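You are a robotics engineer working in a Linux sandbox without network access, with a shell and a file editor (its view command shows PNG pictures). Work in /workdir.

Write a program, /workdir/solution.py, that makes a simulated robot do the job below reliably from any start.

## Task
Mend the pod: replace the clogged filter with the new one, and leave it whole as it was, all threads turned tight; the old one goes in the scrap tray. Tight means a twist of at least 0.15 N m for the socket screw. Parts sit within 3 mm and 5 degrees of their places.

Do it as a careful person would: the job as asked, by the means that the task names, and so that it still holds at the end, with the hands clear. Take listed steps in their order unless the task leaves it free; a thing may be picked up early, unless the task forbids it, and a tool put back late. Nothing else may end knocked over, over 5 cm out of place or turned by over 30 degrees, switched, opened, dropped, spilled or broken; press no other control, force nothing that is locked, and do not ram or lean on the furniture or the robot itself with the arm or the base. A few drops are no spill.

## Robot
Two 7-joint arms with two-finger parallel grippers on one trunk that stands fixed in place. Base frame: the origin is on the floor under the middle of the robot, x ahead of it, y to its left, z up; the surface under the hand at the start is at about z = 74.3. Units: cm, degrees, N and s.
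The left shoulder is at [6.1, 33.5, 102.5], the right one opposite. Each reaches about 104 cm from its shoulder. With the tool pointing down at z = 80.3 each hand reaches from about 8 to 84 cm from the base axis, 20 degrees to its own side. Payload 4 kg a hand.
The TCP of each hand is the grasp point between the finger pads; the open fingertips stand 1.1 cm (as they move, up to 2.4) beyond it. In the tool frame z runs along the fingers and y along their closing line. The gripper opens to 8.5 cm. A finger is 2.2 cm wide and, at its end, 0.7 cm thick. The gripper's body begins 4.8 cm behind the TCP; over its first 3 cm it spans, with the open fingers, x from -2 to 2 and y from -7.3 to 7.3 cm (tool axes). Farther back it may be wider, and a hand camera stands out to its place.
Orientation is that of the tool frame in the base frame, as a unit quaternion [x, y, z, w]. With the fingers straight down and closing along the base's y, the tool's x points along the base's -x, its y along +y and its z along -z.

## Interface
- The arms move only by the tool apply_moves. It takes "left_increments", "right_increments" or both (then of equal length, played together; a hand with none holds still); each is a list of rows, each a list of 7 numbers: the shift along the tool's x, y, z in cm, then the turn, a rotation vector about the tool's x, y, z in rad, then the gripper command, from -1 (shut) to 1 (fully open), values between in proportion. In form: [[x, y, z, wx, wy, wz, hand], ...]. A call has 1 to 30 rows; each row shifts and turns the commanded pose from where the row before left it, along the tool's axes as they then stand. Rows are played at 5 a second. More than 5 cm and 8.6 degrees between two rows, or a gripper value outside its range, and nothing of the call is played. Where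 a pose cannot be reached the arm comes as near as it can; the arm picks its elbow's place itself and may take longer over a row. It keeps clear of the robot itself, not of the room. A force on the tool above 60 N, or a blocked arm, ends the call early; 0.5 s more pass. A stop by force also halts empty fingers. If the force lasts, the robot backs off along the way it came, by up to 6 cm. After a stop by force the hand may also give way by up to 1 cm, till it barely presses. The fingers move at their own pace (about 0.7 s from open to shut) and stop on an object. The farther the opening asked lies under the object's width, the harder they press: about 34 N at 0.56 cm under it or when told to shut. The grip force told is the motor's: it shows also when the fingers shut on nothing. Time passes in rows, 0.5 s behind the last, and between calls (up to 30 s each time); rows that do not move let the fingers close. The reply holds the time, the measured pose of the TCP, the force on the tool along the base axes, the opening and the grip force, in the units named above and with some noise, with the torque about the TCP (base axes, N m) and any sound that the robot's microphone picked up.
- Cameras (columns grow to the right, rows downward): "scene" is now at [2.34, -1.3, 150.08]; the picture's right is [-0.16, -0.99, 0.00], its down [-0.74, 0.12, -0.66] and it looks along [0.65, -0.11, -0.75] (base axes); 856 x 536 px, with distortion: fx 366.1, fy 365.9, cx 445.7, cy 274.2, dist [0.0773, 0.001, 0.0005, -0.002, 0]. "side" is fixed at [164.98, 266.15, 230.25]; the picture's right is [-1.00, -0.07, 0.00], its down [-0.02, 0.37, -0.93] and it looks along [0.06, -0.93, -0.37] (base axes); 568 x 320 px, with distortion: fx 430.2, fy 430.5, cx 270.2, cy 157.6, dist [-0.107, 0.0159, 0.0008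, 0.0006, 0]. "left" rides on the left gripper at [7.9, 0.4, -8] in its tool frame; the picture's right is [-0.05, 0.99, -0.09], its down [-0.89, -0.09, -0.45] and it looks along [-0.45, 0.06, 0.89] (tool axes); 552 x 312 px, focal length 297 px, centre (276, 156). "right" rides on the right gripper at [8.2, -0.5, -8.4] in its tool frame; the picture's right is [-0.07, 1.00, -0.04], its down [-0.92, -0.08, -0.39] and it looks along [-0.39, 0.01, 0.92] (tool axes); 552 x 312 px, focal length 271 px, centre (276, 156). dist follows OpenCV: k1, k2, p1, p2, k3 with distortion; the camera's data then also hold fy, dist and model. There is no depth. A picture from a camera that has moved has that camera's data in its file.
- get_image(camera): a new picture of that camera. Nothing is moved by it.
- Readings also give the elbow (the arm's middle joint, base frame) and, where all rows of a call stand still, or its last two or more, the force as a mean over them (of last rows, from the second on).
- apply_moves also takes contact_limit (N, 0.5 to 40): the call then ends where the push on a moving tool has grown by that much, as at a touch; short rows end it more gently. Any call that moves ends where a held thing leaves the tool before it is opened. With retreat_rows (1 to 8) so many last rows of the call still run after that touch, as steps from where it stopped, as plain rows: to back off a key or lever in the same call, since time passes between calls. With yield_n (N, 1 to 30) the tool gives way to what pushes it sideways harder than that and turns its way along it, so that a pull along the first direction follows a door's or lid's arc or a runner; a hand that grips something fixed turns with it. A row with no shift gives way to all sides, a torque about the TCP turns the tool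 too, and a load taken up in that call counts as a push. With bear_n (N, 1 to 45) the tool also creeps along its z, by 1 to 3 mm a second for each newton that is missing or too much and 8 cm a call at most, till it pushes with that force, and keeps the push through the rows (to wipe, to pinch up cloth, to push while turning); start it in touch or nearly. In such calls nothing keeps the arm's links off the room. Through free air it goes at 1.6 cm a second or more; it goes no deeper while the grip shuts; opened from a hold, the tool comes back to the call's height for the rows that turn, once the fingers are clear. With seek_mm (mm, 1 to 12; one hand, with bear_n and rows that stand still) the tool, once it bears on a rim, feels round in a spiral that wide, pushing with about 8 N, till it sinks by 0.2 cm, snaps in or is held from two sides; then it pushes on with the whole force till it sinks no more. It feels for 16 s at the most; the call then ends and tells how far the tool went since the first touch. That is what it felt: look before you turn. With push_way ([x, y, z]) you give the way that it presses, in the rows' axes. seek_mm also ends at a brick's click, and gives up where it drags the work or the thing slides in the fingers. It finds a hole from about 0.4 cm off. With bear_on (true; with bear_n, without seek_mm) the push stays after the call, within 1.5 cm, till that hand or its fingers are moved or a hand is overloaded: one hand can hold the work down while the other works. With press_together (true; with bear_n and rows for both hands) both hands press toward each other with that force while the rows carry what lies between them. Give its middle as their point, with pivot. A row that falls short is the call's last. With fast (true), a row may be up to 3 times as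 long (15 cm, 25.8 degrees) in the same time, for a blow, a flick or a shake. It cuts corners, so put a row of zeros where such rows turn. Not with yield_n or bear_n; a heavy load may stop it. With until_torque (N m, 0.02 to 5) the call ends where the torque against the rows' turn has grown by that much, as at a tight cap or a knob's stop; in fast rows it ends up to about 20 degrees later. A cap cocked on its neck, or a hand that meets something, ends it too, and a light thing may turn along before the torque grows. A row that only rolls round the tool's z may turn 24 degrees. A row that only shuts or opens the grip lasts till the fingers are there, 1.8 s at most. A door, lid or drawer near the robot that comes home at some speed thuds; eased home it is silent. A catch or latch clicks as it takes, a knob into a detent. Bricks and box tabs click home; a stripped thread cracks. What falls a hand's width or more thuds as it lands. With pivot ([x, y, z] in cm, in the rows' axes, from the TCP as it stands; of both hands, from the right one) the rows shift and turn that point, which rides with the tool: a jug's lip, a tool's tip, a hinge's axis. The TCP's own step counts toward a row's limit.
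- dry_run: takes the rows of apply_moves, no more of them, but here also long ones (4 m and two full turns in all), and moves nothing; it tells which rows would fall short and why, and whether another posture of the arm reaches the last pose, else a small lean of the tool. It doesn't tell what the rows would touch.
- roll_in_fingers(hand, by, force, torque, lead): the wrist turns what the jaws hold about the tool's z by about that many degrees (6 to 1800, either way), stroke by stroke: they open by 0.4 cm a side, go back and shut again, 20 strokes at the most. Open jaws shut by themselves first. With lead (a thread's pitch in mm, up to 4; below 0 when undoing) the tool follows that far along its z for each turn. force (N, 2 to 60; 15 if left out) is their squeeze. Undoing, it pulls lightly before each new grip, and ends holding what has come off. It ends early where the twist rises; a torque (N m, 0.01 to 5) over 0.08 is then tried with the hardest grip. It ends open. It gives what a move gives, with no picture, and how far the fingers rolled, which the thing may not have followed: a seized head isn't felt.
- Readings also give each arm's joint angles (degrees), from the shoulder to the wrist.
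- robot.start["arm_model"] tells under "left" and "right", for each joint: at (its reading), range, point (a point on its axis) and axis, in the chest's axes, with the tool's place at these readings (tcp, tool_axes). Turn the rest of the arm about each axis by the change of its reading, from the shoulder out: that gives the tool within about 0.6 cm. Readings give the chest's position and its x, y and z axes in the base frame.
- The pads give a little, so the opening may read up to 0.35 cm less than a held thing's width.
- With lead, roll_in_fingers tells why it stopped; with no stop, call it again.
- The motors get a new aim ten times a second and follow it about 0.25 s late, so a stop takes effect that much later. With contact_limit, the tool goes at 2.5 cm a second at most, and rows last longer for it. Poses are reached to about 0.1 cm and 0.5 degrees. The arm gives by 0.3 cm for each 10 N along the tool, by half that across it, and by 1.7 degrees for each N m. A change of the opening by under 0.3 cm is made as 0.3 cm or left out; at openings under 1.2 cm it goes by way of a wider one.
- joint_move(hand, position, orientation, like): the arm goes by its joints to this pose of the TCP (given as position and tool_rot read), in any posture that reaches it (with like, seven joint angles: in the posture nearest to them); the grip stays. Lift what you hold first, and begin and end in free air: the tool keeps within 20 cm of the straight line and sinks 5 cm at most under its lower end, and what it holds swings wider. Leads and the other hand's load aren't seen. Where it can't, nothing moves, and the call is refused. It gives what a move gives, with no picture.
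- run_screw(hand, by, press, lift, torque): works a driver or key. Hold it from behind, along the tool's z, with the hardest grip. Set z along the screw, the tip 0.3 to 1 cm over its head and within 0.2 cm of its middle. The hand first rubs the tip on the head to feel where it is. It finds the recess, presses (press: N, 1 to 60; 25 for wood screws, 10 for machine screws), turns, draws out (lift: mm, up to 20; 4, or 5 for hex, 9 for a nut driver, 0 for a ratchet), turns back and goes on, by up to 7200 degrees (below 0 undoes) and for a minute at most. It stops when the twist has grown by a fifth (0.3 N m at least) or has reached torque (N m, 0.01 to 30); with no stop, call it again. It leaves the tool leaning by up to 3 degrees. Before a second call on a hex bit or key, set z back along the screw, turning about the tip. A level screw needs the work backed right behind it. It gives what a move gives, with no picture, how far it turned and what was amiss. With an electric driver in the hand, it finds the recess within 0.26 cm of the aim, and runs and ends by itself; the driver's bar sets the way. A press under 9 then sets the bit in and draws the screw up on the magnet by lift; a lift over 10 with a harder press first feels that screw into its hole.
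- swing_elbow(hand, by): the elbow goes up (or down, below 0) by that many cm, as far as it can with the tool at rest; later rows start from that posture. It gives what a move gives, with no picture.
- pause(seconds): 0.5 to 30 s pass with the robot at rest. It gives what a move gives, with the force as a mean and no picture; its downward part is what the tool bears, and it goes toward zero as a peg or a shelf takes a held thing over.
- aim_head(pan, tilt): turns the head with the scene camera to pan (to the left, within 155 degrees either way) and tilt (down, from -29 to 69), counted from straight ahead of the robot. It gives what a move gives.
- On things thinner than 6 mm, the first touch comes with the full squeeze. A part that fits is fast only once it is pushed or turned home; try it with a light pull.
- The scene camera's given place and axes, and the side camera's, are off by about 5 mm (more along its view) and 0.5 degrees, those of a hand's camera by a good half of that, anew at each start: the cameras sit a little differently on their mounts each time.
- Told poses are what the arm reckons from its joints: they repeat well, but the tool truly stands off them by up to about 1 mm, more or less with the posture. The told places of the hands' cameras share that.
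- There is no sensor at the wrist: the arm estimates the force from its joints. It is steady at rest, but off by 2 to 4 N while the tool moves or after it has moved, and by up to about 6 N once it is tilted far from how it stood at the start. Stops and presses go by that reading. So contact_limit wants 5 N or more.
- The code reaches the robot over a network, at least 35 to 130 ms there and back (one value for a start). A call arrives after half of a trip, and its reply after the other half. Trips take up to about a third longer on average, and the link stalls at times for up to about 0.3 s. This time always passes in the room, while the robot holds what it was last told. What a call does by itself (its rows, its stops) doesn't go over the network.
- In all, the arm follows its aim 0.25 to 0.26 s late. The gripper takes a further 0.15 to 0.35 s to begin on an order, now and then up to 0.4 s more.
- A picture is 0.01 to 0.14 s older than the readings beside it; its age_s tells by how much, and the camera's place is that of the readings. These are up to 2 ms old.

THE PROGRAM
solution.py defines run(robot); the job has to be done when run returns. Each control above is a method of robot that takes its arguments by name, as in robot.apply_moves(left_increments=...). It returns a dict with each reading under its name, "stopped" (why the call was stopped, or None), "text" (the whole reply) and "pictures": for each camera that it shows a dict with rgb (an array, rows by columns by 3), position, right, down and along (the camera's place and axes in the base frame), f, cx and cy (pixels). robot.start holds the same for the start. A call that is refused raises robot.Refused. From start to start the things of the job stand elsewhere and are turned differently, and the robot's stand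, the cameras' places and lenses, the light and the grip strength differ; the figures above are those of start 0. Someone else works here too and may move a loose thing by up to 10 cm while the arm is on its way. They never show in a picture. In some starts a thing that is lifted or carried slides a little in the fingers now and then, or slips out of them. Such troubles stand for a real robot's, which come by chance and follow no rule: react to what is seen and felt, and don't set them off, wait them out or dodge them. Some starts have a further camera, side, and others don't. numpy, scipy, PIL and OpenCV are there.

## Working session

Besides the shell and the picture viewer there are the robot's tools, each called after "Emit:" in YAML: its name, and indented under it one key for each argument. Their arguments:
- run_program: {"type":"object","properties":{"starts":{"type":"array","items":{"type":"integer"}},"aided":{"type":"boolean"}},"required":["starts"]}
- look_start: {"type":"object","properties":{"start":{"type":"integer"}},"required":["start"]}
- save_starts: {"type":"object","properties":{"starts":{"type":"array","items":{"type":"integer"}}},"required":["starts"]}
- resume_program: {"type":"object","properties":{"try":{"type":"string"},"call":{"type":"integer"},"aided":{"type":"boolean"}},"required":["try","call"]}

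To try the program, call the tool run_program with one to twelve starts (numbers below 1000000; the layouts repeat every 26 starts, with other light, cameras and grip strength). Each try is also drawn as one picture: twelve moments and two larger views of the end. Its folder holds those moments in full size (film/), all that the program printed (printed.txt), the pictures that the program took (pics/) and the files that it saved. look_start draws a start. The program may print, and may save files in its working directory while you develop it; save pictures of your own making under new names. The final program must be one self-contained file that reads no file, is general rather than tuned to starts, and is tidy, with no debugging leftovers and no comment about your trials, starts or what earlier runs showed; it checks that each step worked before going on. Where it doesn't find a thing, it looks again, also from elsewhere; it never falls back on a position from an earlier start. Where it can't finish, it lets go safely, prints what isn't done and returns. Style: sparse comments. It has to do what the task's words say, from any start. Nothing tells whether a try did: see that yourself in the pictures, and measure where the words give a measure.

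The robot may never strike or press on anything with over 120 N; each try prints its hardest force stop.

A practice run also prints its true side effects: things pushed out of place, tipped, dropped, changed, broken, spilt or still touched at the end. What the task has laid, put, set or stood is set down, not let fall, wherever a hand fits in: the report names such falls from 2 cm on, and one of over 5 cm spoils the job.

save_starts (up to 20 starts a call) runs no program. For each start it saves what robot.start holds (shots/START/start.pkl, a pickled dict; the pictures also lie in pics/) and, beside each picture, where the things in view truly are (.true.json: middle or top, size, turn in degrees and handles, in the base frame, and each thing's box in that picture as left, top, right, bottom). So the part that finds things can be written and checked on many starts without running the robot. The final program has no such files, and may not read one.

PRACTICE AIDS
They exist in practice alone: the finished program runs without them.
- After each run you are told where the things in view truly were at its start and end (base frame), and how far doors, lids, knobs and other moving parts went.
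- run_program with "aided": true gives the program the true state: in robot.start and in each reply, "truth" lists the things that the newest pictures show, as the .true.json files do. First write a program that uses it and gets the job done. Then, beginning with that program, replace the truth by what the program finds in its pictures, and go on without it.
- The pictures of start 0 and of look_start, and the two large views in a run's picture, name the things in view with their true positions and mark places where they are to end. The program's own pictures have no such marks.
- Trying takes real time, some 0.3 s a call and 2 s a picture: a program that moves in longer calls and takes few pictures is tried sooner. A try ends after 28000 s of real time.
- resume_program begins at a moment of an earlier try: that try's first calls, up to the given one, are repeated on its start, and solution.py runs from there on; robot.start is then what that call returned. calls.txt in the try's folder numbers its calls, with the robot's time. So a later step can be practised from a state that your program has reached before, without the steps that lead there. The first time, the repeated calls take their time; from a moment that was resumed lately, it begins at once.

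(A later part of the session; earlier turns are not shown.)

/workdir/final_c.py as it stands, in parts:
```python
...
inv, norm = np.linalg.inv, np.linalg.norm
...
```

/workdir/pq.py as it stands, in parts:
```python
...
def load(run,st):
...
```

Emit:
run_program:
  starts: [26014,26015,26016,26017,26018,26019,26020,26021,26022,26023,26024,26025]

```text
start 26014: the program ran to its end; ended at 1041 s after 767 calls; force stops 0; side effects: none; picture: runs/052_start26014/film.png
truly, at the start (base frame, cm): new filter middle [71.8, 25.8, 75.4], turned -16.0 degrees; suction plate middle [64.2, 23.2, 81.7], turned -81.0 degrees; socket screw middle [63.3, 29.5, 80.6], turned -81.0 degrees; socket screw middle [65.2, 17.0, 80.6], turned -81.0 degrees; scrap tray top [73.4, 0.7, 74.3], turned -122.0 degrees; tee handle hex key middle [59.2, 53.3, 80.2], turned -81.0 degrees
truly, at the end (base frame, cm): suction plate middle [64.2, 23.2, 81.7], turned -81.0 degrees; socket screw middle [63.3, 29.5, 80.6], turned -71.0 degrees; socket screw middle [65.2, 17.0, 80.6], turned -67.0 degrees; clogged filter middle [73.4, 0.6, 75.8], turned -62.0 degrees; scrap tray top [73.4, 0.7, 74.3], turned -122.0 degrees; tee handle hex key middle [59.2, 53.3, 80.2], turned -82.0 degrees
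The pod is mended.

start 26015: the program ran to its end; ended at 1607 s after 1076 calls; force stops 0; side effects: none; picture: runs/052_start26015/film.png
truly, at the start (base frame, cm): new filter middle [72.1, 47.3, 75.0], turned 167.0 degrees; suction plate middle [66.2, 27.3, 81.4], turned -83.0 degrees; socket screw middle [65.5, 33.6, 80.3], turned -83.0 degrees; socket screw middle [67.0, 21.0, 80.3], turned -83.0 degrees; scrap tray top [53.8, 11.8, 74.0], turned 71.0 degrees; tee handle hex key middle [62.1, 57.5, 79.8], turned -83.0 degrees; scrap tray middle [53.8, 11.8, 75.2], turned 71.0 degrees
truly, at the end (base frame, cm): new filter middle [66.3, 27.3, 79.6], turned 113.0 degrees; suction plate middle [66.2, 27.3, 81.4], turned -83.0 degrees; socket screw middle [65.5, 33.6, 80.3], turned -49.0 degrees; socket screw middle [67.0, 21.0, 80.3], turned -66.0 degrees; clogged filter middle [53.7, 11.8, 75.5], turned -50.0 degrees; scrap tray top [53.8, 11.8, 74.0], turned 71.0 degrees; tee handle hex key middle [62.2, 57.4, 79.8], turned -83.0 degrees
Trying again: the key has shifted in the fingers.
Trying again: the touch valve slipped out of the fingers.
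Trying again: the suction plate slipped out of the fingers.
Trying again: the key has shifted in the fingers.
Trying again: the key has shifted in the fingers.
The pod is mended.

start 26016: the program ran to its end; ended at 1078 s after 762 calls; force stops 0; side effects: none; picture: runs/052_start26016/film.png
truly, at the start (base frame, cm): new filter middle [51.4, -8.5, 75.1], turned -159.0 degrees; suction plate middle [68.2, 9.4, 81.5], turned -95.0 degrees; socket screw middle [68.8, 15.6, 80.4], turned -95.0 degrees; socket screw middle [67.7, 3.1, 80.4], turned -95.0 degrees; scrap tray top [55.8, -22.2, 74.0], turned -121.0 degrees; scrap tray middle [55.8, -22.2, 75.1], turned -121.0 degrees; tee handle hex key middle [70.4, 39.8, 79.9], turned -95.0 degrees
truly, at the end (base frame, cm): suction plate middle [68.2, 9.4, 81.5], turned -95.0 degrees; clogged filter middle [55.9, -22.2, 75.5], turned -121.0 degrees; scrap tray top [55.9, -22.2, 74.0], turned -121.0 degrees
The pod is mended.

start 26017: the program ran to its end; ended at 1539 s after 1304 calls; force stops 0; side effects: none; picture: runs/052_start26017/film.png
truly, at the start (base frame, cm): new filter middle [65.2, -38.3, 76.4], turned -134.0 degrees; suction plate middle [71.9, -18.3, 82.7], turned -105.0 degrees; socket screw middle [73.5, -12.2, 81.6], turned -105.0 degrees; socket screw middle [70.3, -24.4, 81.6], turned -105.0 degrees; scrap tray top [61.5, -55.4, 75.3], turned -120.0 degrees; tee handle hex key middle [79.1, 11.3, 81.2], turned -105.0 degrees; scrap tray middle [61.5, -55.4, 76.3], turned -120.0 degrees
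truly, at the end (base frame, cm): suction plate middle [71.9, -18.3, 82.7], turned -104.0 degrees; clogged filter middle [61.6, -55.4, 76.8], turned -180.0 degrees; scrap tray top [61.5, -55.4, 75.3], turned -120.0 degrees; scrap tray middle [61.5, -55.4, 76.3], turned -120.0 degrees
The pod is mended.

start 26018: the program ran to its end; ended at 1806 s after 1359 calls; force stops 0; side effects: none; picture: runs/052_start26018/film.png
truly, at the start (base frame, cm): new filter middle [80.9, -1.9, 76.3], turned 75.0 degrees; suction plate middle [68.7, 0.5, 82.6], turned -88.0 degrees; socket screw middle [68.5, 6.8, 81.5], turned -88.0 degrees; socket screw middle [69.0, -5.8, 81.5], turned -88.0 degrees; scrap tray top [47.7, -15.4, 75.2], turned -94.0 degrees; tee handle hex key middle [67.0, 31.0, 81.1], turned -88.0 degrees; scrap tray middle [47.7, -15.4, 76.2], turned -94.0 degrees
truly, at the end (base frame, cm): new filter middle [68.7, 0.4, 80.9], turned 107.0 degrees; suction plate middle [68.7, 0.5, 82.6], turned -87.0 degrees; socket screw middle [68.5, 6.8, 81.5], turned -87.0 degrees; socket screw middle [69.0, -5.8, 81.5], turned -35.0 degrees; clogged filter middle [47.7, -15.2, 76.7], turned -96.0 degrees; scrap tray top [47.7, -15.4, 75.2], turned -94.0 degrees; tee handle hex key middle [67.0, 30.9, 81.1], turned -88.0 degrees
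Trying again: the touch valve slipped out of the fingers.
Trying again: the key has shifted in the fingers.
Trying again: the key has shifted in the fingers.
Trying again: the key has shifted in the fingers.
The pod is mended.

start 26019: the program ran to its end; ended at 1074 s after 767 calls; force stops 0; side effects: none; picture: runs/052_start26019/film.png
truly, at the start (base frame, cm): new filter middle [81.0, 14.7, 75.9], turned -139.0 degrees; suction plate middle [67.7, 14.9, 82.3], turned -79.0 degrees; socket screw middle [66.5, 21.1, 81.2], turned -79.0 degrees; socket screw middle [69.0, 8.7, 81.2], turned -79.0 degrees; scrap tray top [55.3, -2.0, 74.9], turned 45.0 degrees; tee handle hex key middle [61.2, 44.7, 80.7], turned -79.0 degrees; scrap tray middle [55.3, -2.0, 76.0], turned 45.0 degrees
truly, at the end (base frame, cm): new filter middle [67.8, 14.8, 80.5], turned 176.0 degrees; suction plate middle [67.7, 14.9, 82.3], turned -79.0 degrees; socket screw middle [66.5, 21.1, 81.2], turned -22.0 degrees; socket screw middle [69.0, 8.7, 81.2], turned -65.0 degrees; clogged filter middle [55.3, -2.1, 76.4], turned -75.0 degrees; scrap tray top [55.3, -2.0, 74.9], turned 45.0 degrees; tee handle hex key middle [61.3, 44.8, 80.7], turned -79.0 degrees
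The pod is mended.

start 26020: the program ran to its end; ended at 1220 s after 877 calls; force stops 0; side effects: none; picture: runs/052_start26020/film.png
truly, at the start (base frame, cm): new filter middle [75.8, 20.9, 75.6], turned -133.0 degrees; suction plate middle [64.4, 28.5, 81.9], turned -82.0 degrees; socket screw middle [63.5, 34.7, 80.8], turned -82.0 degrees; scrap tray top [66.5, -2.7, 74.5], turned -60.0 degrees; tee handle hex key middle [59.5, 58.6, 80.4], turned -82.0 degrees
truly, at the end (base frame, cm): new filter middle [64.5, 28.4, 80.2], turned 176.0 degrees; suction plate middle [64.4, 28.4, 81.9], turned -82.0 degrees; socket screw middle [63.5, 34.7, 80.8], turned -94.0 degrees; socket screw middle [65.3, 22.2, 80.8], turned -38.0 degrees; clogged filter middle [66.5, -2.7, 76.0], turned -54.0 degrees; scrap tray top [66.5, -2.7, 74.5], turned -60.0 degrees; tee handle hex key middle [59.5, 58.4, 80.4], turned -81.0 degrees
Trying again: the key has shifted in the fingers.
Trying again: the socket screw slipped out of the fingers.
The pod is mended.

start 26021: the program ran to its end; ended at 1440 s after 965 calls; force stops 0; side effects: none; picture: runs/052_start26021/film.png
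truly, at the start (base frame, cm): new filter middle [63.0, 6.7, 76.2], turned 39.0 degrees; suction plate middle [68.9, 16.4, 82.5], turned -82.0 degrees; socket screw middle [68.0, 22.6, 81.4], turned -82.0 degrees; socket screw middle [69.8, 10.1, 81.4], turned -82.0 degrees; scrap tray top [65.5, -15.4, 75.1], turned -75.0 degrees; tee handle hex key middle [64.1, 46.5, 81.0], turned -82.0 degrees; scrap tray middle [65.5, -15.4, 76.1], turned -75.0 degrees
truly, at the end (base frame, cm): new filter middle [69.0, 16.3, 80.8], turned -11.0 degrees; suction plate middle [68.9, 16.4, 82.5], turned -82.0 degrees; socket screw middle [68.0, 22.6, 81.4], turned -44.0 degrees; socket screw middle [69.8, 10.1, 81.4], turned 54.0 degrees; clogged filter middle [65.6, -15.5, 76.6], turned -74.0 degrees; scrap tray top [65.5, -15.4, 75.1], turned -75.0 degrees; tee handle hex key middle [64.2, 46.5, 81.0], turned -82.0 degrees
Trying again: the key has shifted in the fingers.
Trying again: the socket screw slipped out of the fingers.
Trying again: the key has shifted in the fingers.
The pod is mended.

start 26022: the program ran to its end; ended at 1318 s after 937 calls; force stops 0; side effects: none; picture: runs/052_start26022/film.png
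truly, at the start (base frame, cm): new filter middle [58.9, 4.1, 75.0], turned 1.0 degrees; suction plate middle [69.0, 20.1, 81.4], turned -78.0 degrees; socket screw middle [67.7, 26.3, 80.3], turned -78.0 degrees; socket screw middle [70.2, 13.9, 80.3], turned -78.0 degrees; scrap tray top [71.8, -12.6, 73.9], turned -44.0 degrees; tee handle hex key middle [62.2, 49.9, 79.8], turned -78.0 degrees; scrap tray middle [71.8, -12.6, 75.0], turned -44.0 degrees
truly, at the end (base frame, cm): new filter middle [69.0, 20.1, 79.6], turned -16.0 degrees; suction plate middle [69.0, 20.1, 81.4], turned -78.0 degrees; socket screw middle [67.7, 26.3, 80.3], turned -73.0 degrees; socket screw middle [70.2, 13.9, 80.3], turned -71.0 degrees; clogged filter middle [71.9, -12.6, 75.4], turned -74.0 degrees; scrap tray top [71.8, -12.6, 73.9], turned -44.0 degrees; tee handle hex key middle [62.2, 49.8, 79.8], turned -78.0 degrees
Trying again: the key has shifted in the fingers.
Trying again: the key has shifted in the fingers.
Trying again: the key has shifted in the fingers.
The pod is mended.

start 26023: the program ran to its end; ended at 1068 s after 792 calls; force stops 0; side effects: none; picture: runs/052_start26023/film.png
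truly, at the start (base frame, cm): new filter middle [68.2, 39.3, 74.5], turned -84.0 degrees; suction plate middle [64.1, 30.8, 80.9], turned -79.0 degrees; socket screw middle [62.8, 37.0, 79.8], turned -79.0 degrees; socket screw middle [65.3, 24.6, 79.8], turned -79.0 degrees; scrap tray top [62.1, 6.6, 73.4], turned 119.0 degrees; tee handle hex key middle [57.6, 60.6, 79.3], turned -79.0 degrees; scrap tray middle [62.1, 6.6, 74.6], turned 119.0 degrees; vacuum pod leaflet middle [85.5, 44.5, 86.6], turned -70.0 degrees
truly, at the end (base frame, cm): new filter middle [64.1, 30.8, 79.1], turned -133.0 degrees; suction plate middle [64.1, 30.8, 80.9], turned -79.0 degrees; socket screw middle [62.8, 37.0, 79.8], turned -19.0 degrees; socket screw middle [65.3, 24.6, 79.8], turned -43.0 degrees; clogged filter middle [62.3, 6.5, 74.9], turned -60.0 degrees; scrap tray top [62.1, 6.6, 73.4], turned 119.0 degrees; tee handle hex key middle [57.6, 60.8, 79.3], turned -79.0 degrees
The pod is mended.

start 26024: the program ran to its end; ended at 1133 s after 785 calls; force stops 0; side effects: none; picture: runs/052_start26024/film.png
truly, at the start (base frame, cm): new filter middle [55.5, 17.5, 76.2], turned -72.0 degrees; suction plate middle [61.7, 30.7, 82.6], turned -75.0 degrees; socket screw middle [60.0, 36.8, 81.5], turned -75.0 degrees; socket screw middle [63.3, 24.6, 81.5], turned -75.0 degrees; scrap tray top [73.4, -0.7, 75.1], turned -81.0 degrees; tee handle hex key middle [53.3, 60.0, 81.0], turned -75.0 degrees; vacuum pod leaflet middle [80.8, 46.8, 87.7], turned -82.0 degrees
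truly, at the end (base frame, cm): new filter middle [61.7, 30.6, 80.8], turned -87.0 degrees; suction plate middle [61.7, 30.6, 82.6], turned -75.0 degrees; socket screw middle [60.0, 36.8, 81.5], turned -34.0 degrees; socket screw middle [63.3, 24.6, 81.5], turned -57.0 degrees; clogged filter middle [73.4, -0.8, 76.6], turned -80.0 degrees; scrap tray top [73.4, -0.7, 75.1], turned -81.0 degrees; tee handle hex key middle [53.2, 60.1, 81.0], turned -75.0 degrees
The pod is mended.

start 26025: the program ran to its end; ended at 1190 s after 902 calls; force stops 0; side effects: none; picture: runs/052_start26025/film.png
truly, at the start (base frame, cm): new filter middle [54.7, 4.8, 76.0], turned -123.0 degrees; suction plate middle [67.7, 8.5, 82.4], turned -86.0 degrees; socket screw middle [67.2, 14.8, 81.3], turned -86.0 degrees; socket screw middle [68.1, 2.2, 81.3], turned -86.0 degrees; scrap tray top [63.9, -19.5, 74.9], turned -57.0 degrees; tee handle hex key middle [64.9, 38.9, 80.8], turned -86.0 degrees; scrap tray middle [63.9, -19.5, 75.9], turned -57.0 degrees
truly, at the end (base frame, cm): suction plate middle [67.6, 8.5, 82.4], turned -86.0 degrees; socket screw middle [67.2, 14.8, 81.3], turned -99.0 degrees; socket screw middle [68.1, 2.2, 81.3], turned -91.0 degrees; clogged filter middle [64.0, -19.5, 76.4], turned -123.0 degrees; scrap tray top [63.9, -19.5, 74.9], turned -57.0 degrees; tee handle hex key middle [64.9, 38.8, 80.8], turned -86.0 degrees
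The pod is mended.
```

View /workdir/runs/052_start26016/film.png

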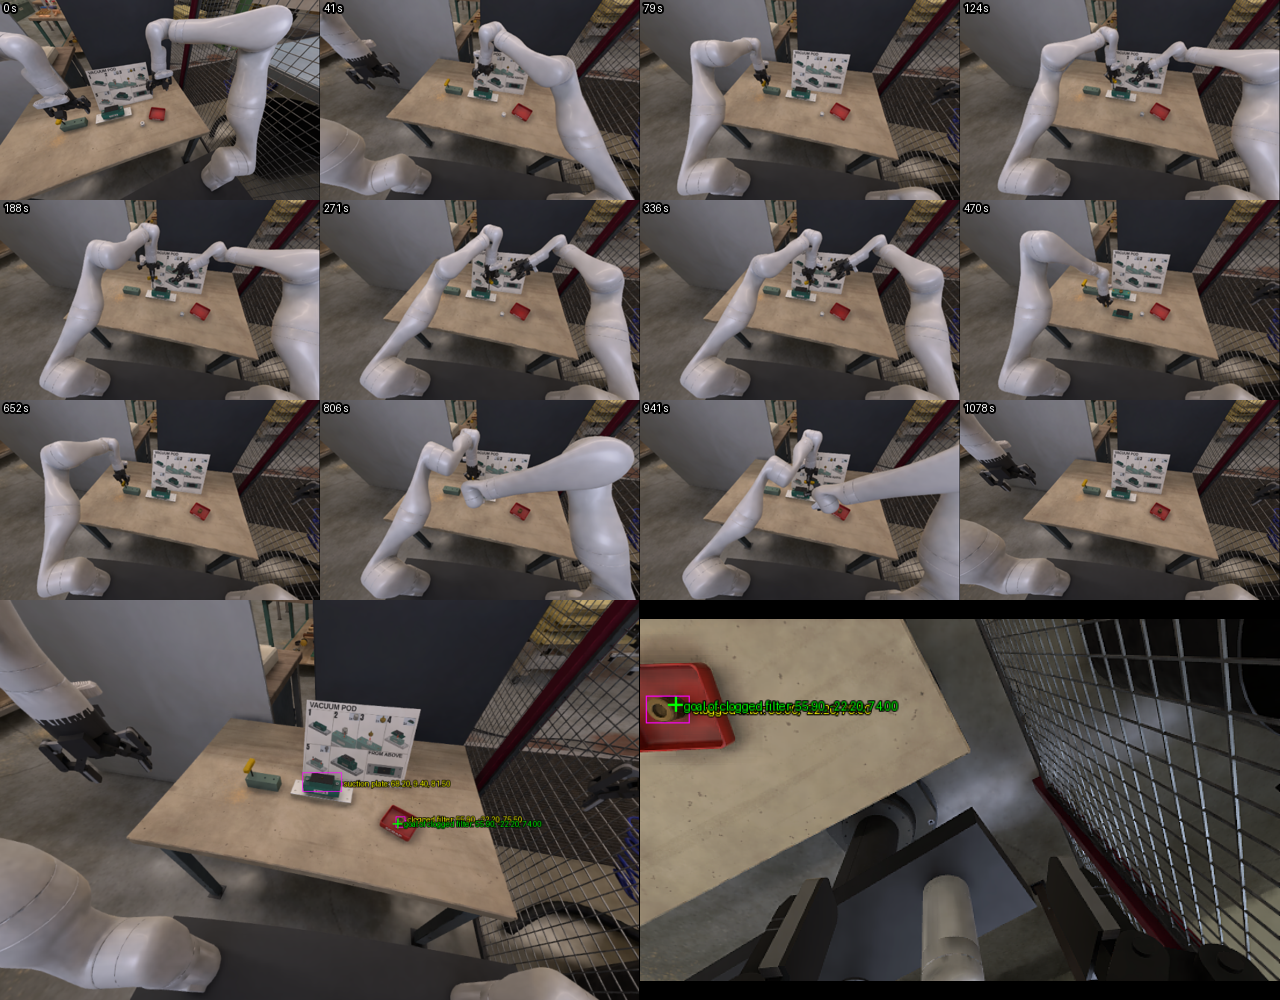

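View /workdir/runs/052_start26017/film.png

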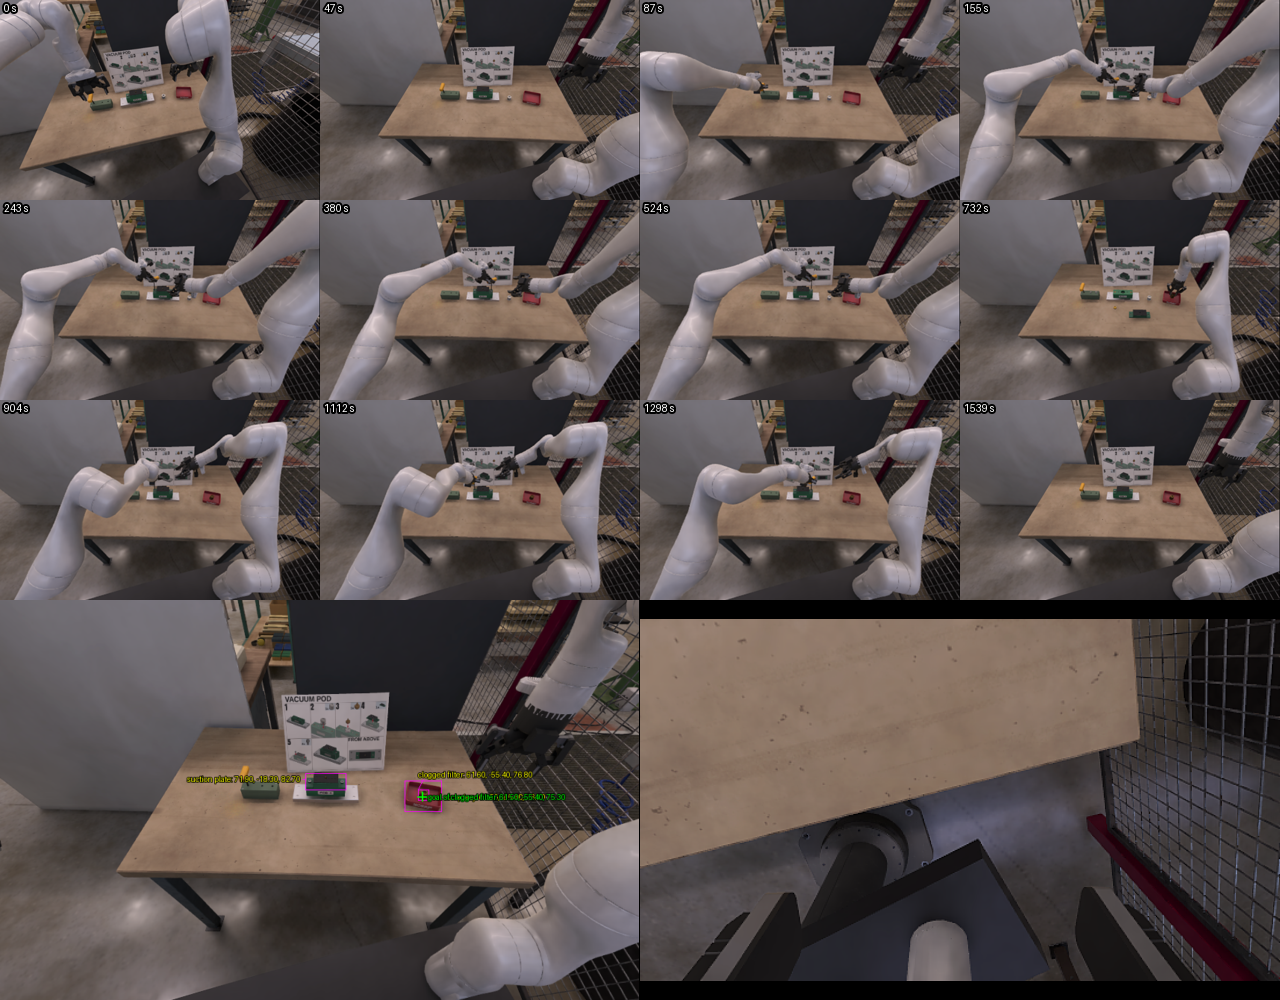

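```bash
cd /workdir && ls runs/052_start26016 runs/052_start26016/film; ls runs/052_start26016/pics | tail -12; tail -8 runs/052_start26016/calls.txt | cut -c1-300; cat mont.py; cat endm.py
```

```text
runs/052_start26016:
calls.txt
film
film.png
pics
printed.txt
solution.py

runs/052_start26016/film:
00_0s.png
01_41s.png
02_79s.png
03_124s.png
04_188s.png
05_271s.png
06_336s.png
07_470s.png
08_652s.png
09_806s.png
10_941s.png
11_1078s.png
757_left.json
757_left.png
779_right.json
779_right.png
780_left.json
780_left.png
795_right.json
795_right.png
796_left.json
796_left.png
814_left.json
814_left.png
755 1062.8 s apply_moves
756 1063.6 s apply_moves
757 1064.4 s apply_moves
758 1065.7 s apply_moves
759 1067.0 s apply_moves
760 1073.6 s apply_moves
761 1073.7 s get_image
762 1078.5 s apply_moves
import sys,cv2,numpy as np
# mont.py out cols scale files...
out,cols,sc=sys.argv[1],int(sys.argv[2]),float(sys.argv[3])
ims=[]
for f in sys.argv[4:]:
    crop=None
    if ':' in f: f,c=f.split(':'); crop=list(map(int,c.split(',')))
    im=cv2.imread(f)
    if crop: im=im[crop[1]:crop[3],crop[0]:crop[2]]
    im=cv2.resize(im,None,fx=sc,fy=sc,interpolation=cv2.INTER_CUBIC if sc>1 else cv2.INTER_AREA)
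    if 'leaf' in f: im=np.ascontiguousarray(im[::-1,::-1])
    cv2.putText(im,f.replace('runs/','').replace('pics/','')[-34:-4],(4,14),0,0.45,(0,255,255),1); ims.append(im)
h=max(i.shape[0] for i in ims); w=max(i.shape[1] for i in ims)
W=np.zeros((h*((len(ims)+cols-1)//cols),w*cols,3),np.uint8)
for k,i in enumerate(ims): W[k//cols*h:k//cols*h+i.shape[0],k%cols*w:k%cols*w+i.shape[1]]=i
cv2.imwrite('/workdir/pics/'+out+'.png',W)
import json,glob,re,cv2,numpy as np,sys
P={16:(68.2,9.4,81.5),17:(71.9,-18.3,82.7),18:(68.7,.5,82.6),19:(67.8,14.9,82.3),20:(64.4,28.5,81.9),21:(68.9,16.4,82.5),22:(68.9,20.2,81.4),23:(64.1,30.8,80.9),24:(61.6,30.7,82.6),25:(67.6,8.5,82.4)}
T=[]
for s,p in P.items():
    d=f'runs/044_start{s}'; F=sorted(glob.glob(d+'/pics/*.json'),key=lambda f:int(f.split('/')[-1].split('_')[0]))
    tiles=[]
    for f in F[::-1][:12]:
        j=json.load(open(f)); v=np.array(p)-j['position']; z=v@j['along']
        if z<5 or j['along'][2]<-.6: continue
        u,w=j['cx']+j['f']*(v@j['right'])/z,j['cy']+j['f']*(v@j['down'])/z
        if not(20<u<530 and 10<w<300) or np.linalg.norm(v)>38: continue
        im=cv2.imread(f[:-4]+'png'); ang=np.degrees(np.arctan2(j['right'][2],-j['down'][2]))
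        M=cv2.getRotationMatrix2D((u,w),ang,z/17); M[:,2]+=(160-u,120-w); tiles.append(cv2.warpAffine(im,M,(320,210))); break
    if not tiles: tiles=[np.zeros((210,320,3),np.uint8)]
    e=cv2.imread(sorted(glob.glob(d+'/film/*'))[-1]); tiles.append(e[190:380,290:610])
    t=np.vstack(tiles); cv2.putText(t,str(s),(4,18),0,.6,(0,255,255),2); T.append(t)
cv2.imwrite('pics/a.png',np.vstack([np.hstack(T[:5]),np.hstack(T[5:])]))
```

```bash
cd /workdir && cat > endm2.py <<'EOF'
import json,glob,re,cv2,numpy as np,sys
run=sys.argv[1]; P=eval(sys.argv[2]); cols=int(sys.argv[3])
T=[]
for s,p in P.items():
    d=f'runs/{run}_start{s}'; F=sorted(glob.glob(d+'/pics/*.json'),key=lambda f:int(f.split('/')[-1].split('_')[0]))
    tiles=[]; name=''
    for f in F[::-1][:12]:
        j=json.load(open(f)); v=np.array(p)-j['position']; z=v@j['along']
        if z<5 or j['along'][2]<-.5: continue
        u,w=j['cx']+j['f']*(v@j['right'])/z,j['cy']+j['f']*(v@j['down'])/z
        if not(20<u<530 and 10<w<300) or np.linalg.norm(v)>38: continue
        im=cv2.imread(f[:-4]+'png'); ang=np.degrees(np.arctan2(j['right'][2],-j['down'][2]))
        M=cv2.getRotationMatrix2D((u,w),ang,z/14); M[:,2]+=(190-u,130-w); tiles.append(cv2.warpAffine(im,M,(380,270),flags=cv2.INTER_CUBIC)); name=f.split('/')[-1][:-5]+' of '+F[-1].split('/')[-1][:-5]; break
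    if not tiles: tiles=[np.zeros((270,380,3),np.uint8)]
    e=cv2.imread(sorted(glob.glob(d+'/film/*'))[-1]); tiles.append(e[200:380,260:640])
    t=np.vstack(tiles); cv2.putText(t,f'{s} {name}',(4,18),0,.5,(0,255,255),1); T.append(t)
while len(T)%cols: T.append(np.zeros_like(T[0]))
cv2.imwrite('pics/end_'+run+'.png',np.vstack([np.hstack(T[i:i+cols]) for i in range(0,len(T),cols)]))
EOF
python3 endm2.py 052 "{26014:(64.2,23.2,81.7),26015:(66.2,27.3,81.4),26016:(68.2,9.4,81.5),26017:(71.9,-18.3,82.7),26018:(68.7,.5,82.6),26019:(67.7,14.9,82.3),26020:(64.4,28.4,81.9),26021:(68.9,16.4,82.5),26022:(69,20.1,81.4),26023:(64.1,30.8,80.9),26024:(61.7,30.6,82.6),26025:(67.6,8.5,82.4)}" 4
```

```text
(no output)
```

View /workdir/pics/end_052.png

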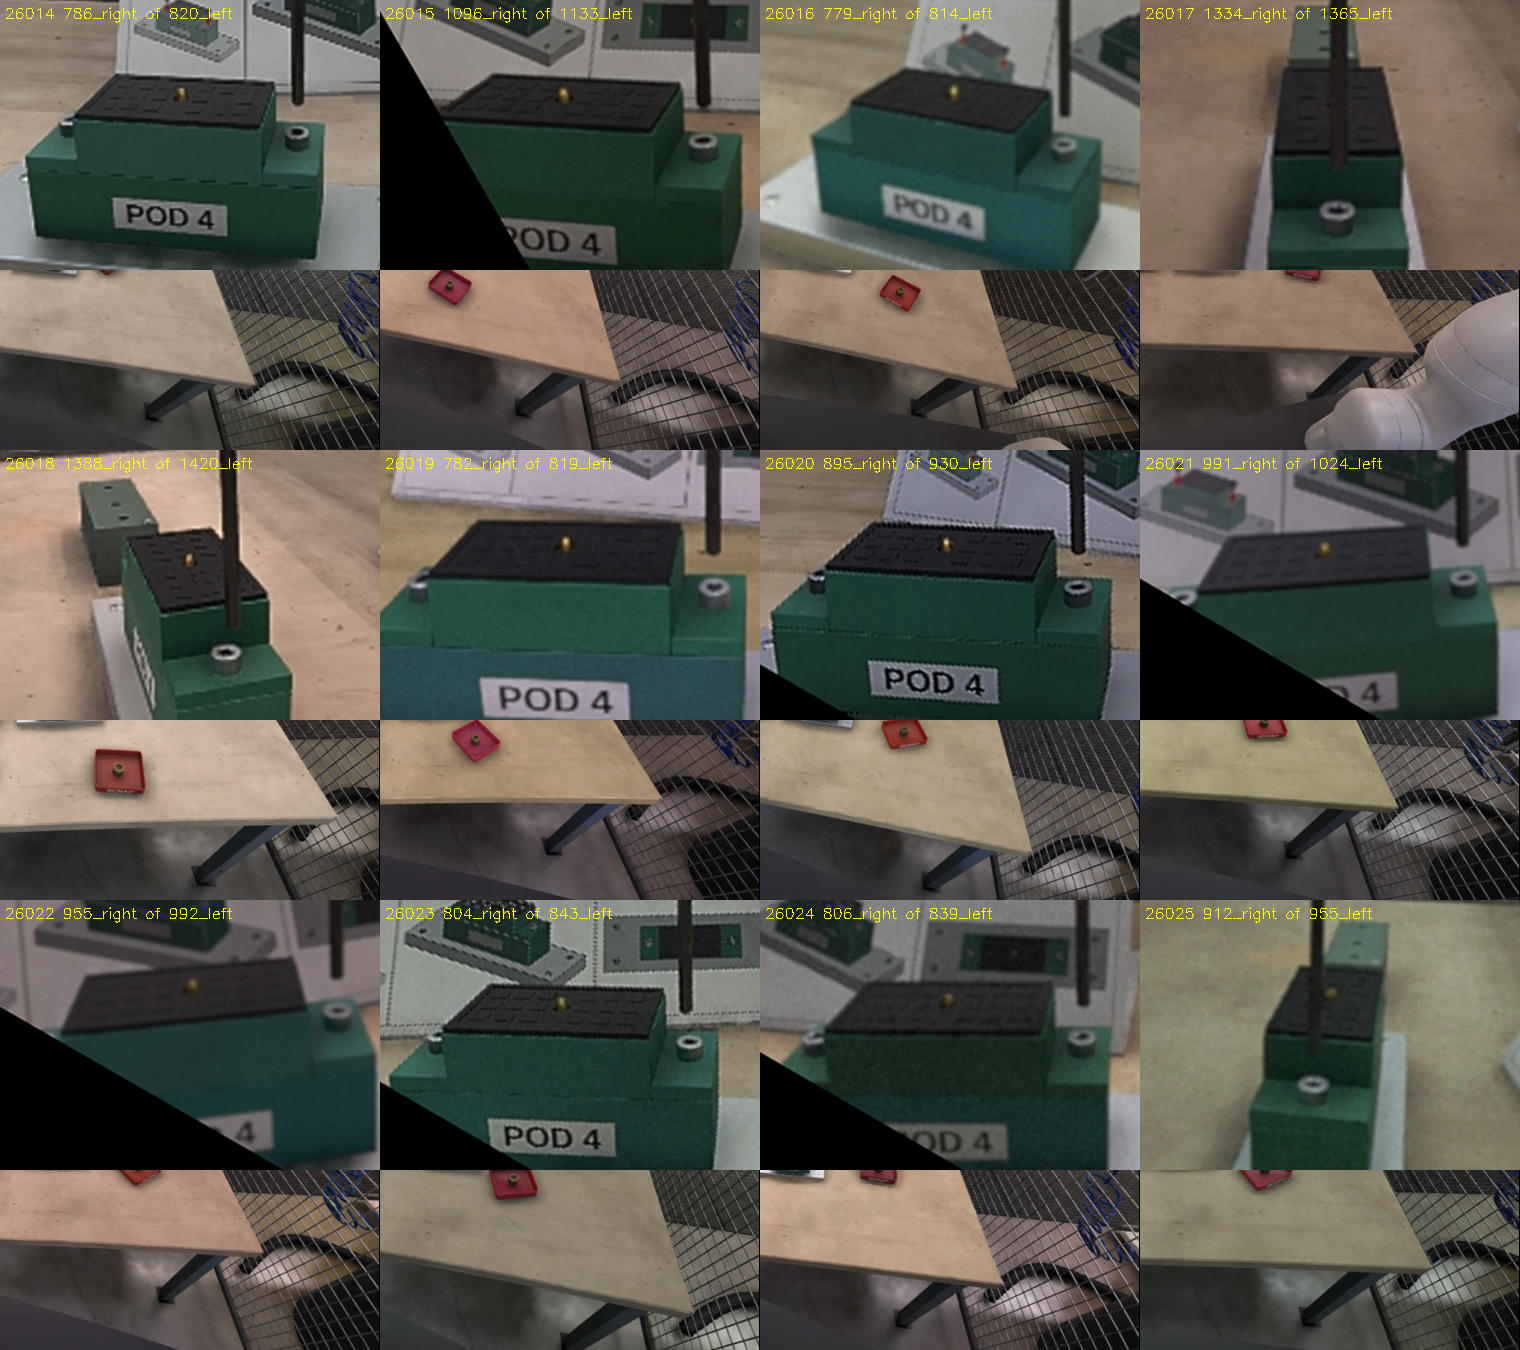

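```bash
cd /workdir && cat src/g_job.py
```

```text
from f_handling import *
# ---------------------------------------------------------------- the screws

PLAY = 4  # of the key in a socket, to either side
TIGHT = 0.5  # N m: well over the 0.15 asked for, so that the twist stands clear of the reading's noise
CLEAR = -1.6
UNDO, TIGHTEN = 1, -1


class Thread:
    """A screw's place in the pod, and how the held key drives it there. Depths are the key's, under the head's top."""

    def __init__(self, handler, screw, side):
        self.handler, self.screw, self.side = handler, screw, side
        self.turns, self.tight = 0.0, False  # turns out from tight
        self.start = self.end = self.flats = None
        self.offset = np.zeros(3)

    def seat_at(self, rise):
        return self.handler.bench.pod.pose @ shift(0, self.side * SCREW_Y, PLATE_SEAT - THREAD + rise)

    @property
    def mouth(self):
        return self.seat_at(THREAD)

    @property
    def rise(self):
        return np.clip(self.turns * LEAD, 0, THREAD)

    @property
    def top(self):
        return carry(self.seat_at(self.rise), SCREW_TOP * Z)

    @property
    def depth(self):
        return self.top[2] + self.offset[2] - self.handler.bench.key.pose[2, 3]

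    def key_at(self, depth, yaw, aside=0.0):
        return upright(self.top + self.offset + aside - depth * Z, yaw) @ inv(self.handler.arm.hold)

    def arc(self, depth, start, end, aside=0.0, step=8.35):
        return [self.key_at(depth, yaw, aside) for yaw in np.linspace(start, end, int(abs(end - start) / step) + 2)[1:]]

    def sweep(self, arm, hold):
        """Cost and ends of the best range of the key's yaw, a multiple of 60, in which the arm can work here."""
        strains = [arm.strain(upright(carry(self.mouth, (SCREW_TOP - CLEAR) * Z), yaw) @ inv(hold))
                   for yaw in range(0, 360, 10)] * 2
        return min((max(strains[k:k + span // 10 + 2]) + 600 / span, 10 * k + 5, 10 * k + 5 + span)
                   for span in (240, 180, 120, 60) for k in range(36))

    def approach(self, way):
        """Brings the key over the screw and the other hand's camera beside it, and feels the key's height."""
        handler, arm = self.handler, self.handler.arm
        cost, *ends = self.sweep(arm, inv(arm.grip.pose))
        if cost == np.inf:
            raise Mishap("the key cannot be turned as it is held")
        self.start, self.end = ends[::way]
        self.offset = np.zeros(3)
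        handler.travel(arm, self.key_at(CLEAR, self.start))
        handler.watch(self.top + 5 * Z, self.arc(CLEAR, ends[0] - 30, ends[1] + 10, step=20))
        self.gauge()
        beside = -1.7 * handler.bench.pod.pose[:3, 0]
        for _ in range(3):
            arm.move([self.key_at(-0.6, self.start, beside)])
            error = arm.feel(self.key_at(SCREW_TOP - SHANK + self.rise, self.start, beside))
            arm.move([self.key_at(CLEAR, self.start)])
            if self.gauge() < 0.15:
                self.offset[2] = error
                break

    def gauge(self):
        arm, slid = self.handler.arm, self.handler.gauge()
        change = arm.grip.pose @ arm.hold
        if change[2, 3] < -1 or tilt_of(change) > 6:
            raise Mishap("the key has shifted in the fingers")
        return slid

    def yaw_near(self, yaw):
        return yaw + wrap(yaw_of(self.handler.bench.key.pose) - yaw)

    def rub(self, yaw, angle, radius, aside):
        """Rubs the key on the head in a growing spiral while it turns by that angle, then presses it down."""
        spiral = [radius * k / 24 * np.array([np.cos(0.9 * k), np.sin(0.9 * k), 0]) for k in range(25)]
        poses = [self.key_at(0.3, yaw + angle * k / 24 + PLAY * np.sin(1.3 * k), aside + offset)
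                 for k, offset in enumerate(spiral)] + [self.key_at(SOCKET + 0.05, yaw + angle, aside)]
        return self.handler.arm.play(poses, stride=0.5, until_torque=1.0)

    @property
    def seated(self):
        return self.depth > 0.6 * SOCKET

    def seat(self, way):
        """Gets the key into the socket, at the angle of its flats if that is known. Returns the key's yaw.

        A loose screw turns along with the rubbing key, so the angles vary and its height corrects the count of turns.
        """
        arm, rises = self.handler.arm, [0, 0]
        tries = [(22 if k % 3 else 0, 60, 0.25, aside) for k, aside in enumerate(sunflower(24))]
        if self.flats is not None:
            flats = ((self.flats - self.start) * way + 2) % 60 - 2
            tries = [(flats, flats, 0.4, aside) for aside in sunflower(3, 0.1)] + tries
        for first, last, radius, aside in tries:
            yaw = self.start + way * first
            self.swing(self.key_at(CLEAR, yaw, aside))
            self.gauge()
            arm.move([self.key_at(-0.3, yaw, aside)])
            arm.play([self.key_at(SOCKET + 0.05, yaw, aside)], stride=0.5)
            pressed = self.depth  #DEV
            if not self.seated:
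                whole = self.rub(yaw, way * (last - first), radius, aside)
                yaw = self.start + way * last if whole else self.yaw_near(yaw) - 2 * PLAY * way
            note("peck", last != first, pressed, self.depth, aside[:2], self.offset)  #DEV
            if self.seated:
                self.offset[:2] += 0.7 * (self.handler.bench.key.pose[:2, 3] - self.top[:2] - self.offset[:2])
                return yaw
            rises.append(min(self.rise - self.depth - 0.08, THREAD))
            if min(rises[-3:]) > self.rise:
                self.turns = min(rises[-3:]) / LEAD
            self.draw_out(yaw)
        raise Mishap("the key does not go into the socket")

    def swing(self, pose):
        """Turns the lifted key about its shaft to that pose, by the way that the wrist allows."""
        arm = self.handler.arm
        angle = arm.attitude(pose)[2] - arm.attitude(arm.aim)[2]
        angle += wrap(yaw_of(pose @ arm.hold) - yaw_of(arm.aim @ arm.hold) - angle)
        tip = place_of(pose @ arm.hold)
        arm.move([turn_about(tip, Z * back) @ pose for back in np.linspace(-angle, 0, int(abs(angle) / 15) + 2)[1:]],
                 swing=16, stride=8, fast=True)

    def draw_out(self, yaw):
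        for twist in (0, 5, -5, 10, -10):
            self.handler.arm.play([self.key_at(self.depth, yaw + twist), self.key_at(CLEAR, yaw + twist)], stride=0.7)
            if self.depth < CLEAR + 0.4:
                return
        raise Mishap("the key jams in the socket")

    def finish_stroke(self, start, end):
        self.flats, self.turns = end, self.turns + (end - start) / 360
        self.screw.pose = self.seat_at(self.rise)
        self.draw_out(end)

    @property
    def free(self):
        return self.turns > THREAD / LEAD + 0.02

    def undo(self):
        """Turns the screw just out of its thread, for past its end it can jam. It stays standing in the plate."""
        self.approach(UNDO)
        arm = self.handler.arm
        while not self.free:
            yaw = self.seat(UNDO)
            end = min(self.end, yaw + 360 * (THREAD / LEAD - self.turns) + 20)
            if arm.play(self.arc(SOCKET, yaw, end + PLAY), until_torque=2.0):
                note("stroke", self.depth, self.turns, arm.read("contact_force"), arm.read("ft_torque"))  #DEV
                self.finish_stroke(yaw, end)
            elif self.rise > THREAD / 2:
                yaw, self.turns = self.yaw_near((yaw + end) / 2) - 2 * PLAY, THREAD / LEAD + 0.1
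                self.finish_stroke(yaw, yaw)
                arm.aim = arm.pose
            else:
                raise Mishap("the key could not be turned")

    def wind(self, yaw):
        """One stroke that tightens, in small steps. Returns whether the screw held against the key."""
        arm = self.handler.arm
        idle = [arm.read("ft_torque")[2]]
        for step in np.array_split(np.arange(self.end - PLAY, yaw, 8)[::-1], (yaw - self.end + 20) // 16):
            arm.play([self.key_at(SOCKET + 0.2, angle) for angle in step])
            loaded = arm.read("ft_torque")[2]
            if loaded - np.clip(np.median(idle), -0.3, 0.2) > TIGHT:
                arm.play([self.key_at(SOCKET + 0.2, step[-1] + PLAY + 2)])
                note("eased", loaded, arm.read("ft_torque")[2], idle, self.depth, self.turns + (step[-1] - yaw) / 360)  #DEV
                if loaded - arm.read("ft_torque")[2] > TIGHT - 0.07:
                    self.turns = (self.rise + SOCKET - self.depth) / LEAD
                    self.draw_out(step[-1] + PLAY + 2)
                    return True
            idle.append(loaded)
        note("wind", self.depth, self.turns, min(idle), max(idle))  #DEV
        self.finish_stroke(yaw, self.end)
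        return False

    def tighten(self):
        """Turns the screw in until it holds against the key, by whose height its head must then be down."""
        self.approach(TIGHTEN)
        strokes = int(2 * 360 * THREAD / LEAD / (self.start - self.end))
        if not any(self.wind(self.seat(TIGHTEN)) for _ in range(strokes)):
            raise Mishap("a screw does not take hold")
        if self.rise > THREAD / 2:
            self.undo()
            raise Mishap("a screw holds before its head is down")
        self.tight, self.screw.pose = True, self.seat_at(0)


# ---------------------------------------------------------------- the job

class Job:
    def __init__(self, robot):
        self.handler = Handler(robot)
        self.bench = self.handler.bench
        self.threads = [Thread(self.handler, screw, side) for screw, side in zip(self.bench.screws, (1, -1))]

    def on_pod(self, z):
        return self.bench.pod.pose @ shift(z=z)

    def find_pod(self):
        handler, bench = self.handler, self.bench
        for arm in handler.arms:
            arm.unfold()
        bench.pod.lose()
        if not any(bench.notice(handler.overview(pan), bench.pod) for pan in (8, -20, 35)):
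            raise Stuck("the pod is nowhere to be seen")
        nearest = handler.nearest_arm(place_of(bench.pod.pose))
        for arm in sorted(handler.arms, key=lambda arm: arm is not nearest):
            handler.use(arm)
            handler.sight_pod(arm is nearest)
        bench.pod.shape = BODY
        for thing, z in ((bench.old, FILTER_SEAT), (bench.valve, VALVE_SEAT), (bench.plate, PLATE_SEAT)):
            thing.pose = self.on_pod(z)
        for thread in self.threads:
            thread.screw.pose = thread.seat_at(0)

    def find_things(self):
        handler, bench = self.handler, self.bench
        view = handler.overview(0.7 * bench.pod.pose[1, 3])
        for thing in (bench.key, bench.rack, bench.tray):
            bench.notice(view, thing)
        bench.survey(view)
        bench.notice(view, bench.new)
        bench.new.lose()
        for thing in (bench.rack, bench.tray, bench.new):
            if thing.pose is None:
                handler.search(thing)

    def find_berths(self):
        """Measures the rack, the key's hole in it and the spare holes, in which the screws can wait."""
        handler, rack, key = self.handler, self.bench.rack, self.bench.key
        if rack.pose is None:
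            handler.search(rack)
        handler.use(handler.nearest_arm(place_of(rack.pose)))
        for distance, slack in ((26, 3), (19, 0.5)):
            handler.look(carry(rack.pose, RACK_TOP * Z), distance)
            handler.expect(rack, slack)
            holes = [rack.pose @ shift(0, y, KEY_FLOOR) for y in RACK_HOLES]
            if key.pose is None:
                key.seats = [hole @ turn(Z * yaw) for hole in holes for yaw in range(-90, 90, 15)]
                key.last_seen = holes[1]
                handler.search(key)
            holes.sort(key=lambda hole: norm(place_of(hole - key.pose)))
            key.pose = upright(place_of(holes[0]), yaw_of(key.pose))
        handler.expect(key, 1)
        key.berth = upright(place_of(holes[0]), yaw_of(key.pose))
        for screw, hole in zip(self.bench.screws, holes[1:]):
            screw.berth = hole @ shift(z=SCREW_FLOOR - KEY_FLOOR)

    def take_key(self, threads):
        handler, key = self.handler, self.bench.key
        cost, arm, grip = min(((handler.strain(arm, shift(z=2) @ key.pose @ grip.pose)
                                + sum(thread.sweep(arm, inv(grip.pose))[0] for thread in threads), arm, grip)
                               for arm, grip in product(handler.arms, DRIVING_GRIPS)), key=lambda option: option[0])
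        if cost == np.inf:
            raise Stuck("no arm reaches both the key and the screws")
        note("key plan", cost, arm.attitude(key.pose @ grip.pose))  #DEV
        handler.take(key, arm, grip)

    def drive(self, threads, action):
        handler, key = self.handler, self.bench.key
        if key.pose is None:
            handler.search(key)
        if moved(KEY, key.pose, key.berth) > 1:
            handler.bring(key, [(0, key.berth), (3, key.berth @ turn(Z * 180))])
            key.pose = key.berth
        if threads:
            self.take_key(threads)
            for thread in threads:
                action(thread)
                handler.dismiss()
            handler.put([(0, key.berth)])

    def on_table(self, thing, y, cost=0):
        """Goals on the table in front of the pod, this far along it."""
        places = self.bench.free_places(thing, carry(self.bench.pod.pose, (-12, y, 0)))
        return [(cost + k / 2, place) for k, place in enumerate(places)]

    def undo_screws(self):
        self.drive([thread for thread in self.threads if not thread.free], Thread.undo)

    def take_out_screw(self, thread):
        self.undo_screws()
        try:
            self.handler.bring(thread.screw, [(0, thread.screw.berth)] + self.on_table(thread.screw, 20, cost=3))
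        except Fast:
            thread.turns -= 0.5
            raise

    def set_aside(self, thing, y):
        self.handler.bring(thing, self.on_table(thing, y))

    def scrap(self):
        """Looks whether the clogged filter is in the tray, and puts it there if not."""
        handler, tray, old = self.handler, self.bench.tray, self.bench.old
        for _ in range(3):
            tray.lose()
            handler.search(tray)
            if old.pose is None:
                handler.search(old)
            if (abs(carry(inv(tray.pose) @ old.pose, FILTER.middle)) < tray.shape.corners.max(0) - (1, 1, 0)).all():
                handler.look_at(old, 23)
                return handler.expect(old, 1)
            handler.bring(old, [(0, tray.pose @ shift(z=TRAY_FLOOR))])
        raise Mishap("the clogged filter is not in the tray")

    def fit_in(self, thing, z):
        self.handler.bring(thing, [(0, self.on_pod(z))])

    def close_pod(self):
        """Fits the plate, and looks before and after that the valve is in its place."""
        handler, plate, valve, seat = self.handler, self.bench.plate, self.bench.valve, self.on_pod(VALVE_SEAT)
        if plate.pose is None:
            handler.search(plate)
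        if gap(PLATE, plate.pose, [(VALVE, seat)]) > 3:
            if valve.pose is None or norm(place_of(valve.pose - seat)) > 0.5:
                self.fit_in(valve, VALVE_SEAT)
            handler.look_at(valve, 22)
            handler.expect(valve, 0.4)
        self.fit_in(plate, PLATE_SEAT)
        if not self.bench.shows_stem(handler.look_at(plate, 22)):
            self.set_aside(plate, -11)
            raise Mishap("the touch valve does not show in the plate")

    def put_in_screw(self, thread):
        """Stands the screw in its hole. If it is found there and does not lift, its thread has already caught."""
        try:
            self.handler.bring(thread.screw, [(0, thread.mouth)])
        except Fast:
            if norm(place_of(thread.screw.pose - thread.mouth)) > 0.6:
                raise
        thread.turns, thread.flats = THREAD / LEAD, None

    def tighten_screws(self):
        self.drive([thread for thread in self.threads if not thread.tight], Thread.tighten)

    def steps(self):
        bench = self.bench
        return [("find the pod", self.find_pod),
                ("find the tray and the new filter", self.find_things),
                ("find the key", self.find_berths),
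                ("undo the screws", self.undo_screws),
                ("take out the first screw", self.take_out_screw, self.threads[0]),
                ("take out the second screw", self.take_out_screw, self.threads[1]),
                ("take off the suction plate", self.set_aside, bench.plate, -11),
                ("take off the touch valve", self.set_aside, bench.valve, 6),
                ("put the clogged filter in the scrap tray", self.scrap),
                ("fit the new filter", self.fit_in, bench.new, FILTER_SEAT),
                ("fit the touch valve", self.fit_in, bench.valve, VALVE_SEAT),
                ("fit the suction plate", self.close_pod),
                ("put in the first screw", self.put_in_screw, self.threads[0]),
                ("put in the second screw", self.put_in_screw, self.threads[1]),
                ("tighten the screws and put the key back", self.tighten_screws)]


def run(robot):
    robot = dev_start(robot)  #DEV
    job = Job(robot)
    steps = job.steps()
    try:
        while steps:
            note("STEP", steps[0][0], job=job)  #DEV
            job.handler.persist(*steps[0][1:])
            del steps[0]
        print("The pod is mended.")
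    except Exception as reason:  # whatever ends the job, the hands have to let go safely
        print(f"Stopped: {reason}. Not done: {'; '.join(step[0] for step in steps)}.")
        with suppress(Stuck, robot.Refused):
            job.handler.recover()
    with suppress(Mishap, robot.Refused):
        job.handler.use(None)
    dev_end(job)  #DEV
```

```bash
cd /workdir && cat > endm3.py <<'EOF'
import json,glob,cv2,numpy as np,sys
def views(d,p,maxd=34):
    F=sorted(glob.glob(d+'/pics/*.json'),key=lambda f:int(f.split('/')[-1].split('_')[0]))
    out=[]
    for f in F:
        if 'scene' in f or 'side' in f: continue
        j=json.load(open(f)); v=np.array(p)-j['position']; z=v@j['along']
        if z<5: continue
        u,w=j['cx']+j['f']*(v@j['right'])/z,j['cy']+j['f']*(v@j['down'])/z
        if not(20<u<530 and 10<w<300) or np.linalg.norm(v)>maxd: continue
        out.append((f,u,w,z,j))
    return out
def tile(f,u,w,z,j,zoom=10,s=150):
    im=cv2.imread(f[:-4]+'png'); ang=np.degrees(np.arctan2(j['right'][2],-j['down'][2]))
    M=cv2.getRotationMatrix2D((u,w),ang,z/zoom); M[:,2]+=(s/2-u,s/2-w)
    t=cv2.warpAffine(im,M,(s,s),flags=cv2.INTER_CUBIC)
    cv2.putText(t,f.split('/')[1][-5:]+' '+f.split('/')[-1][:-5],(2,12),0,.4,(0,255,255),1); return t
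rows=[]
for s,p in ((26016,(68.8,15.6,81.3)),(26017,(73.5,-12.2,82.5)),(26017,(71.9,-18.3,84.6))):
    V=[v for v in views(f'runs/052_start{s}',p) if 'right' in v[0]]
    V=V[-(len(V)//2):]
    rows.append(np.hstack([tile(*V[int(k)]) for k in np.linspace(len(V)*.3,len(V)-1,10)]))
for s,p in ((26014,(64.2,23.2,80.5)),(26016,(68.2,9.4,80.3)),(26017,(71.9,-18.3,81.5)),(26025,(67.6,8.5,81.2))):
    V=views(f'runs/052_start{s}',p)
    def white(v):
        t=tile(*v)[62:88,62:88].astype(float); return np.percentile(t.min(2),50)
    V=sorted(sorted(V,key=white)[-10:],key=lambda v:int(v[0].split('/')[-1].split('_')[0]))
    rows.append(np.hstack([tile(*v) for v in V]))
cv2.imwrite('pics/a.png',np.vstack(rows))
EOF
python3 endm3.py
```

```text
(no output)
```

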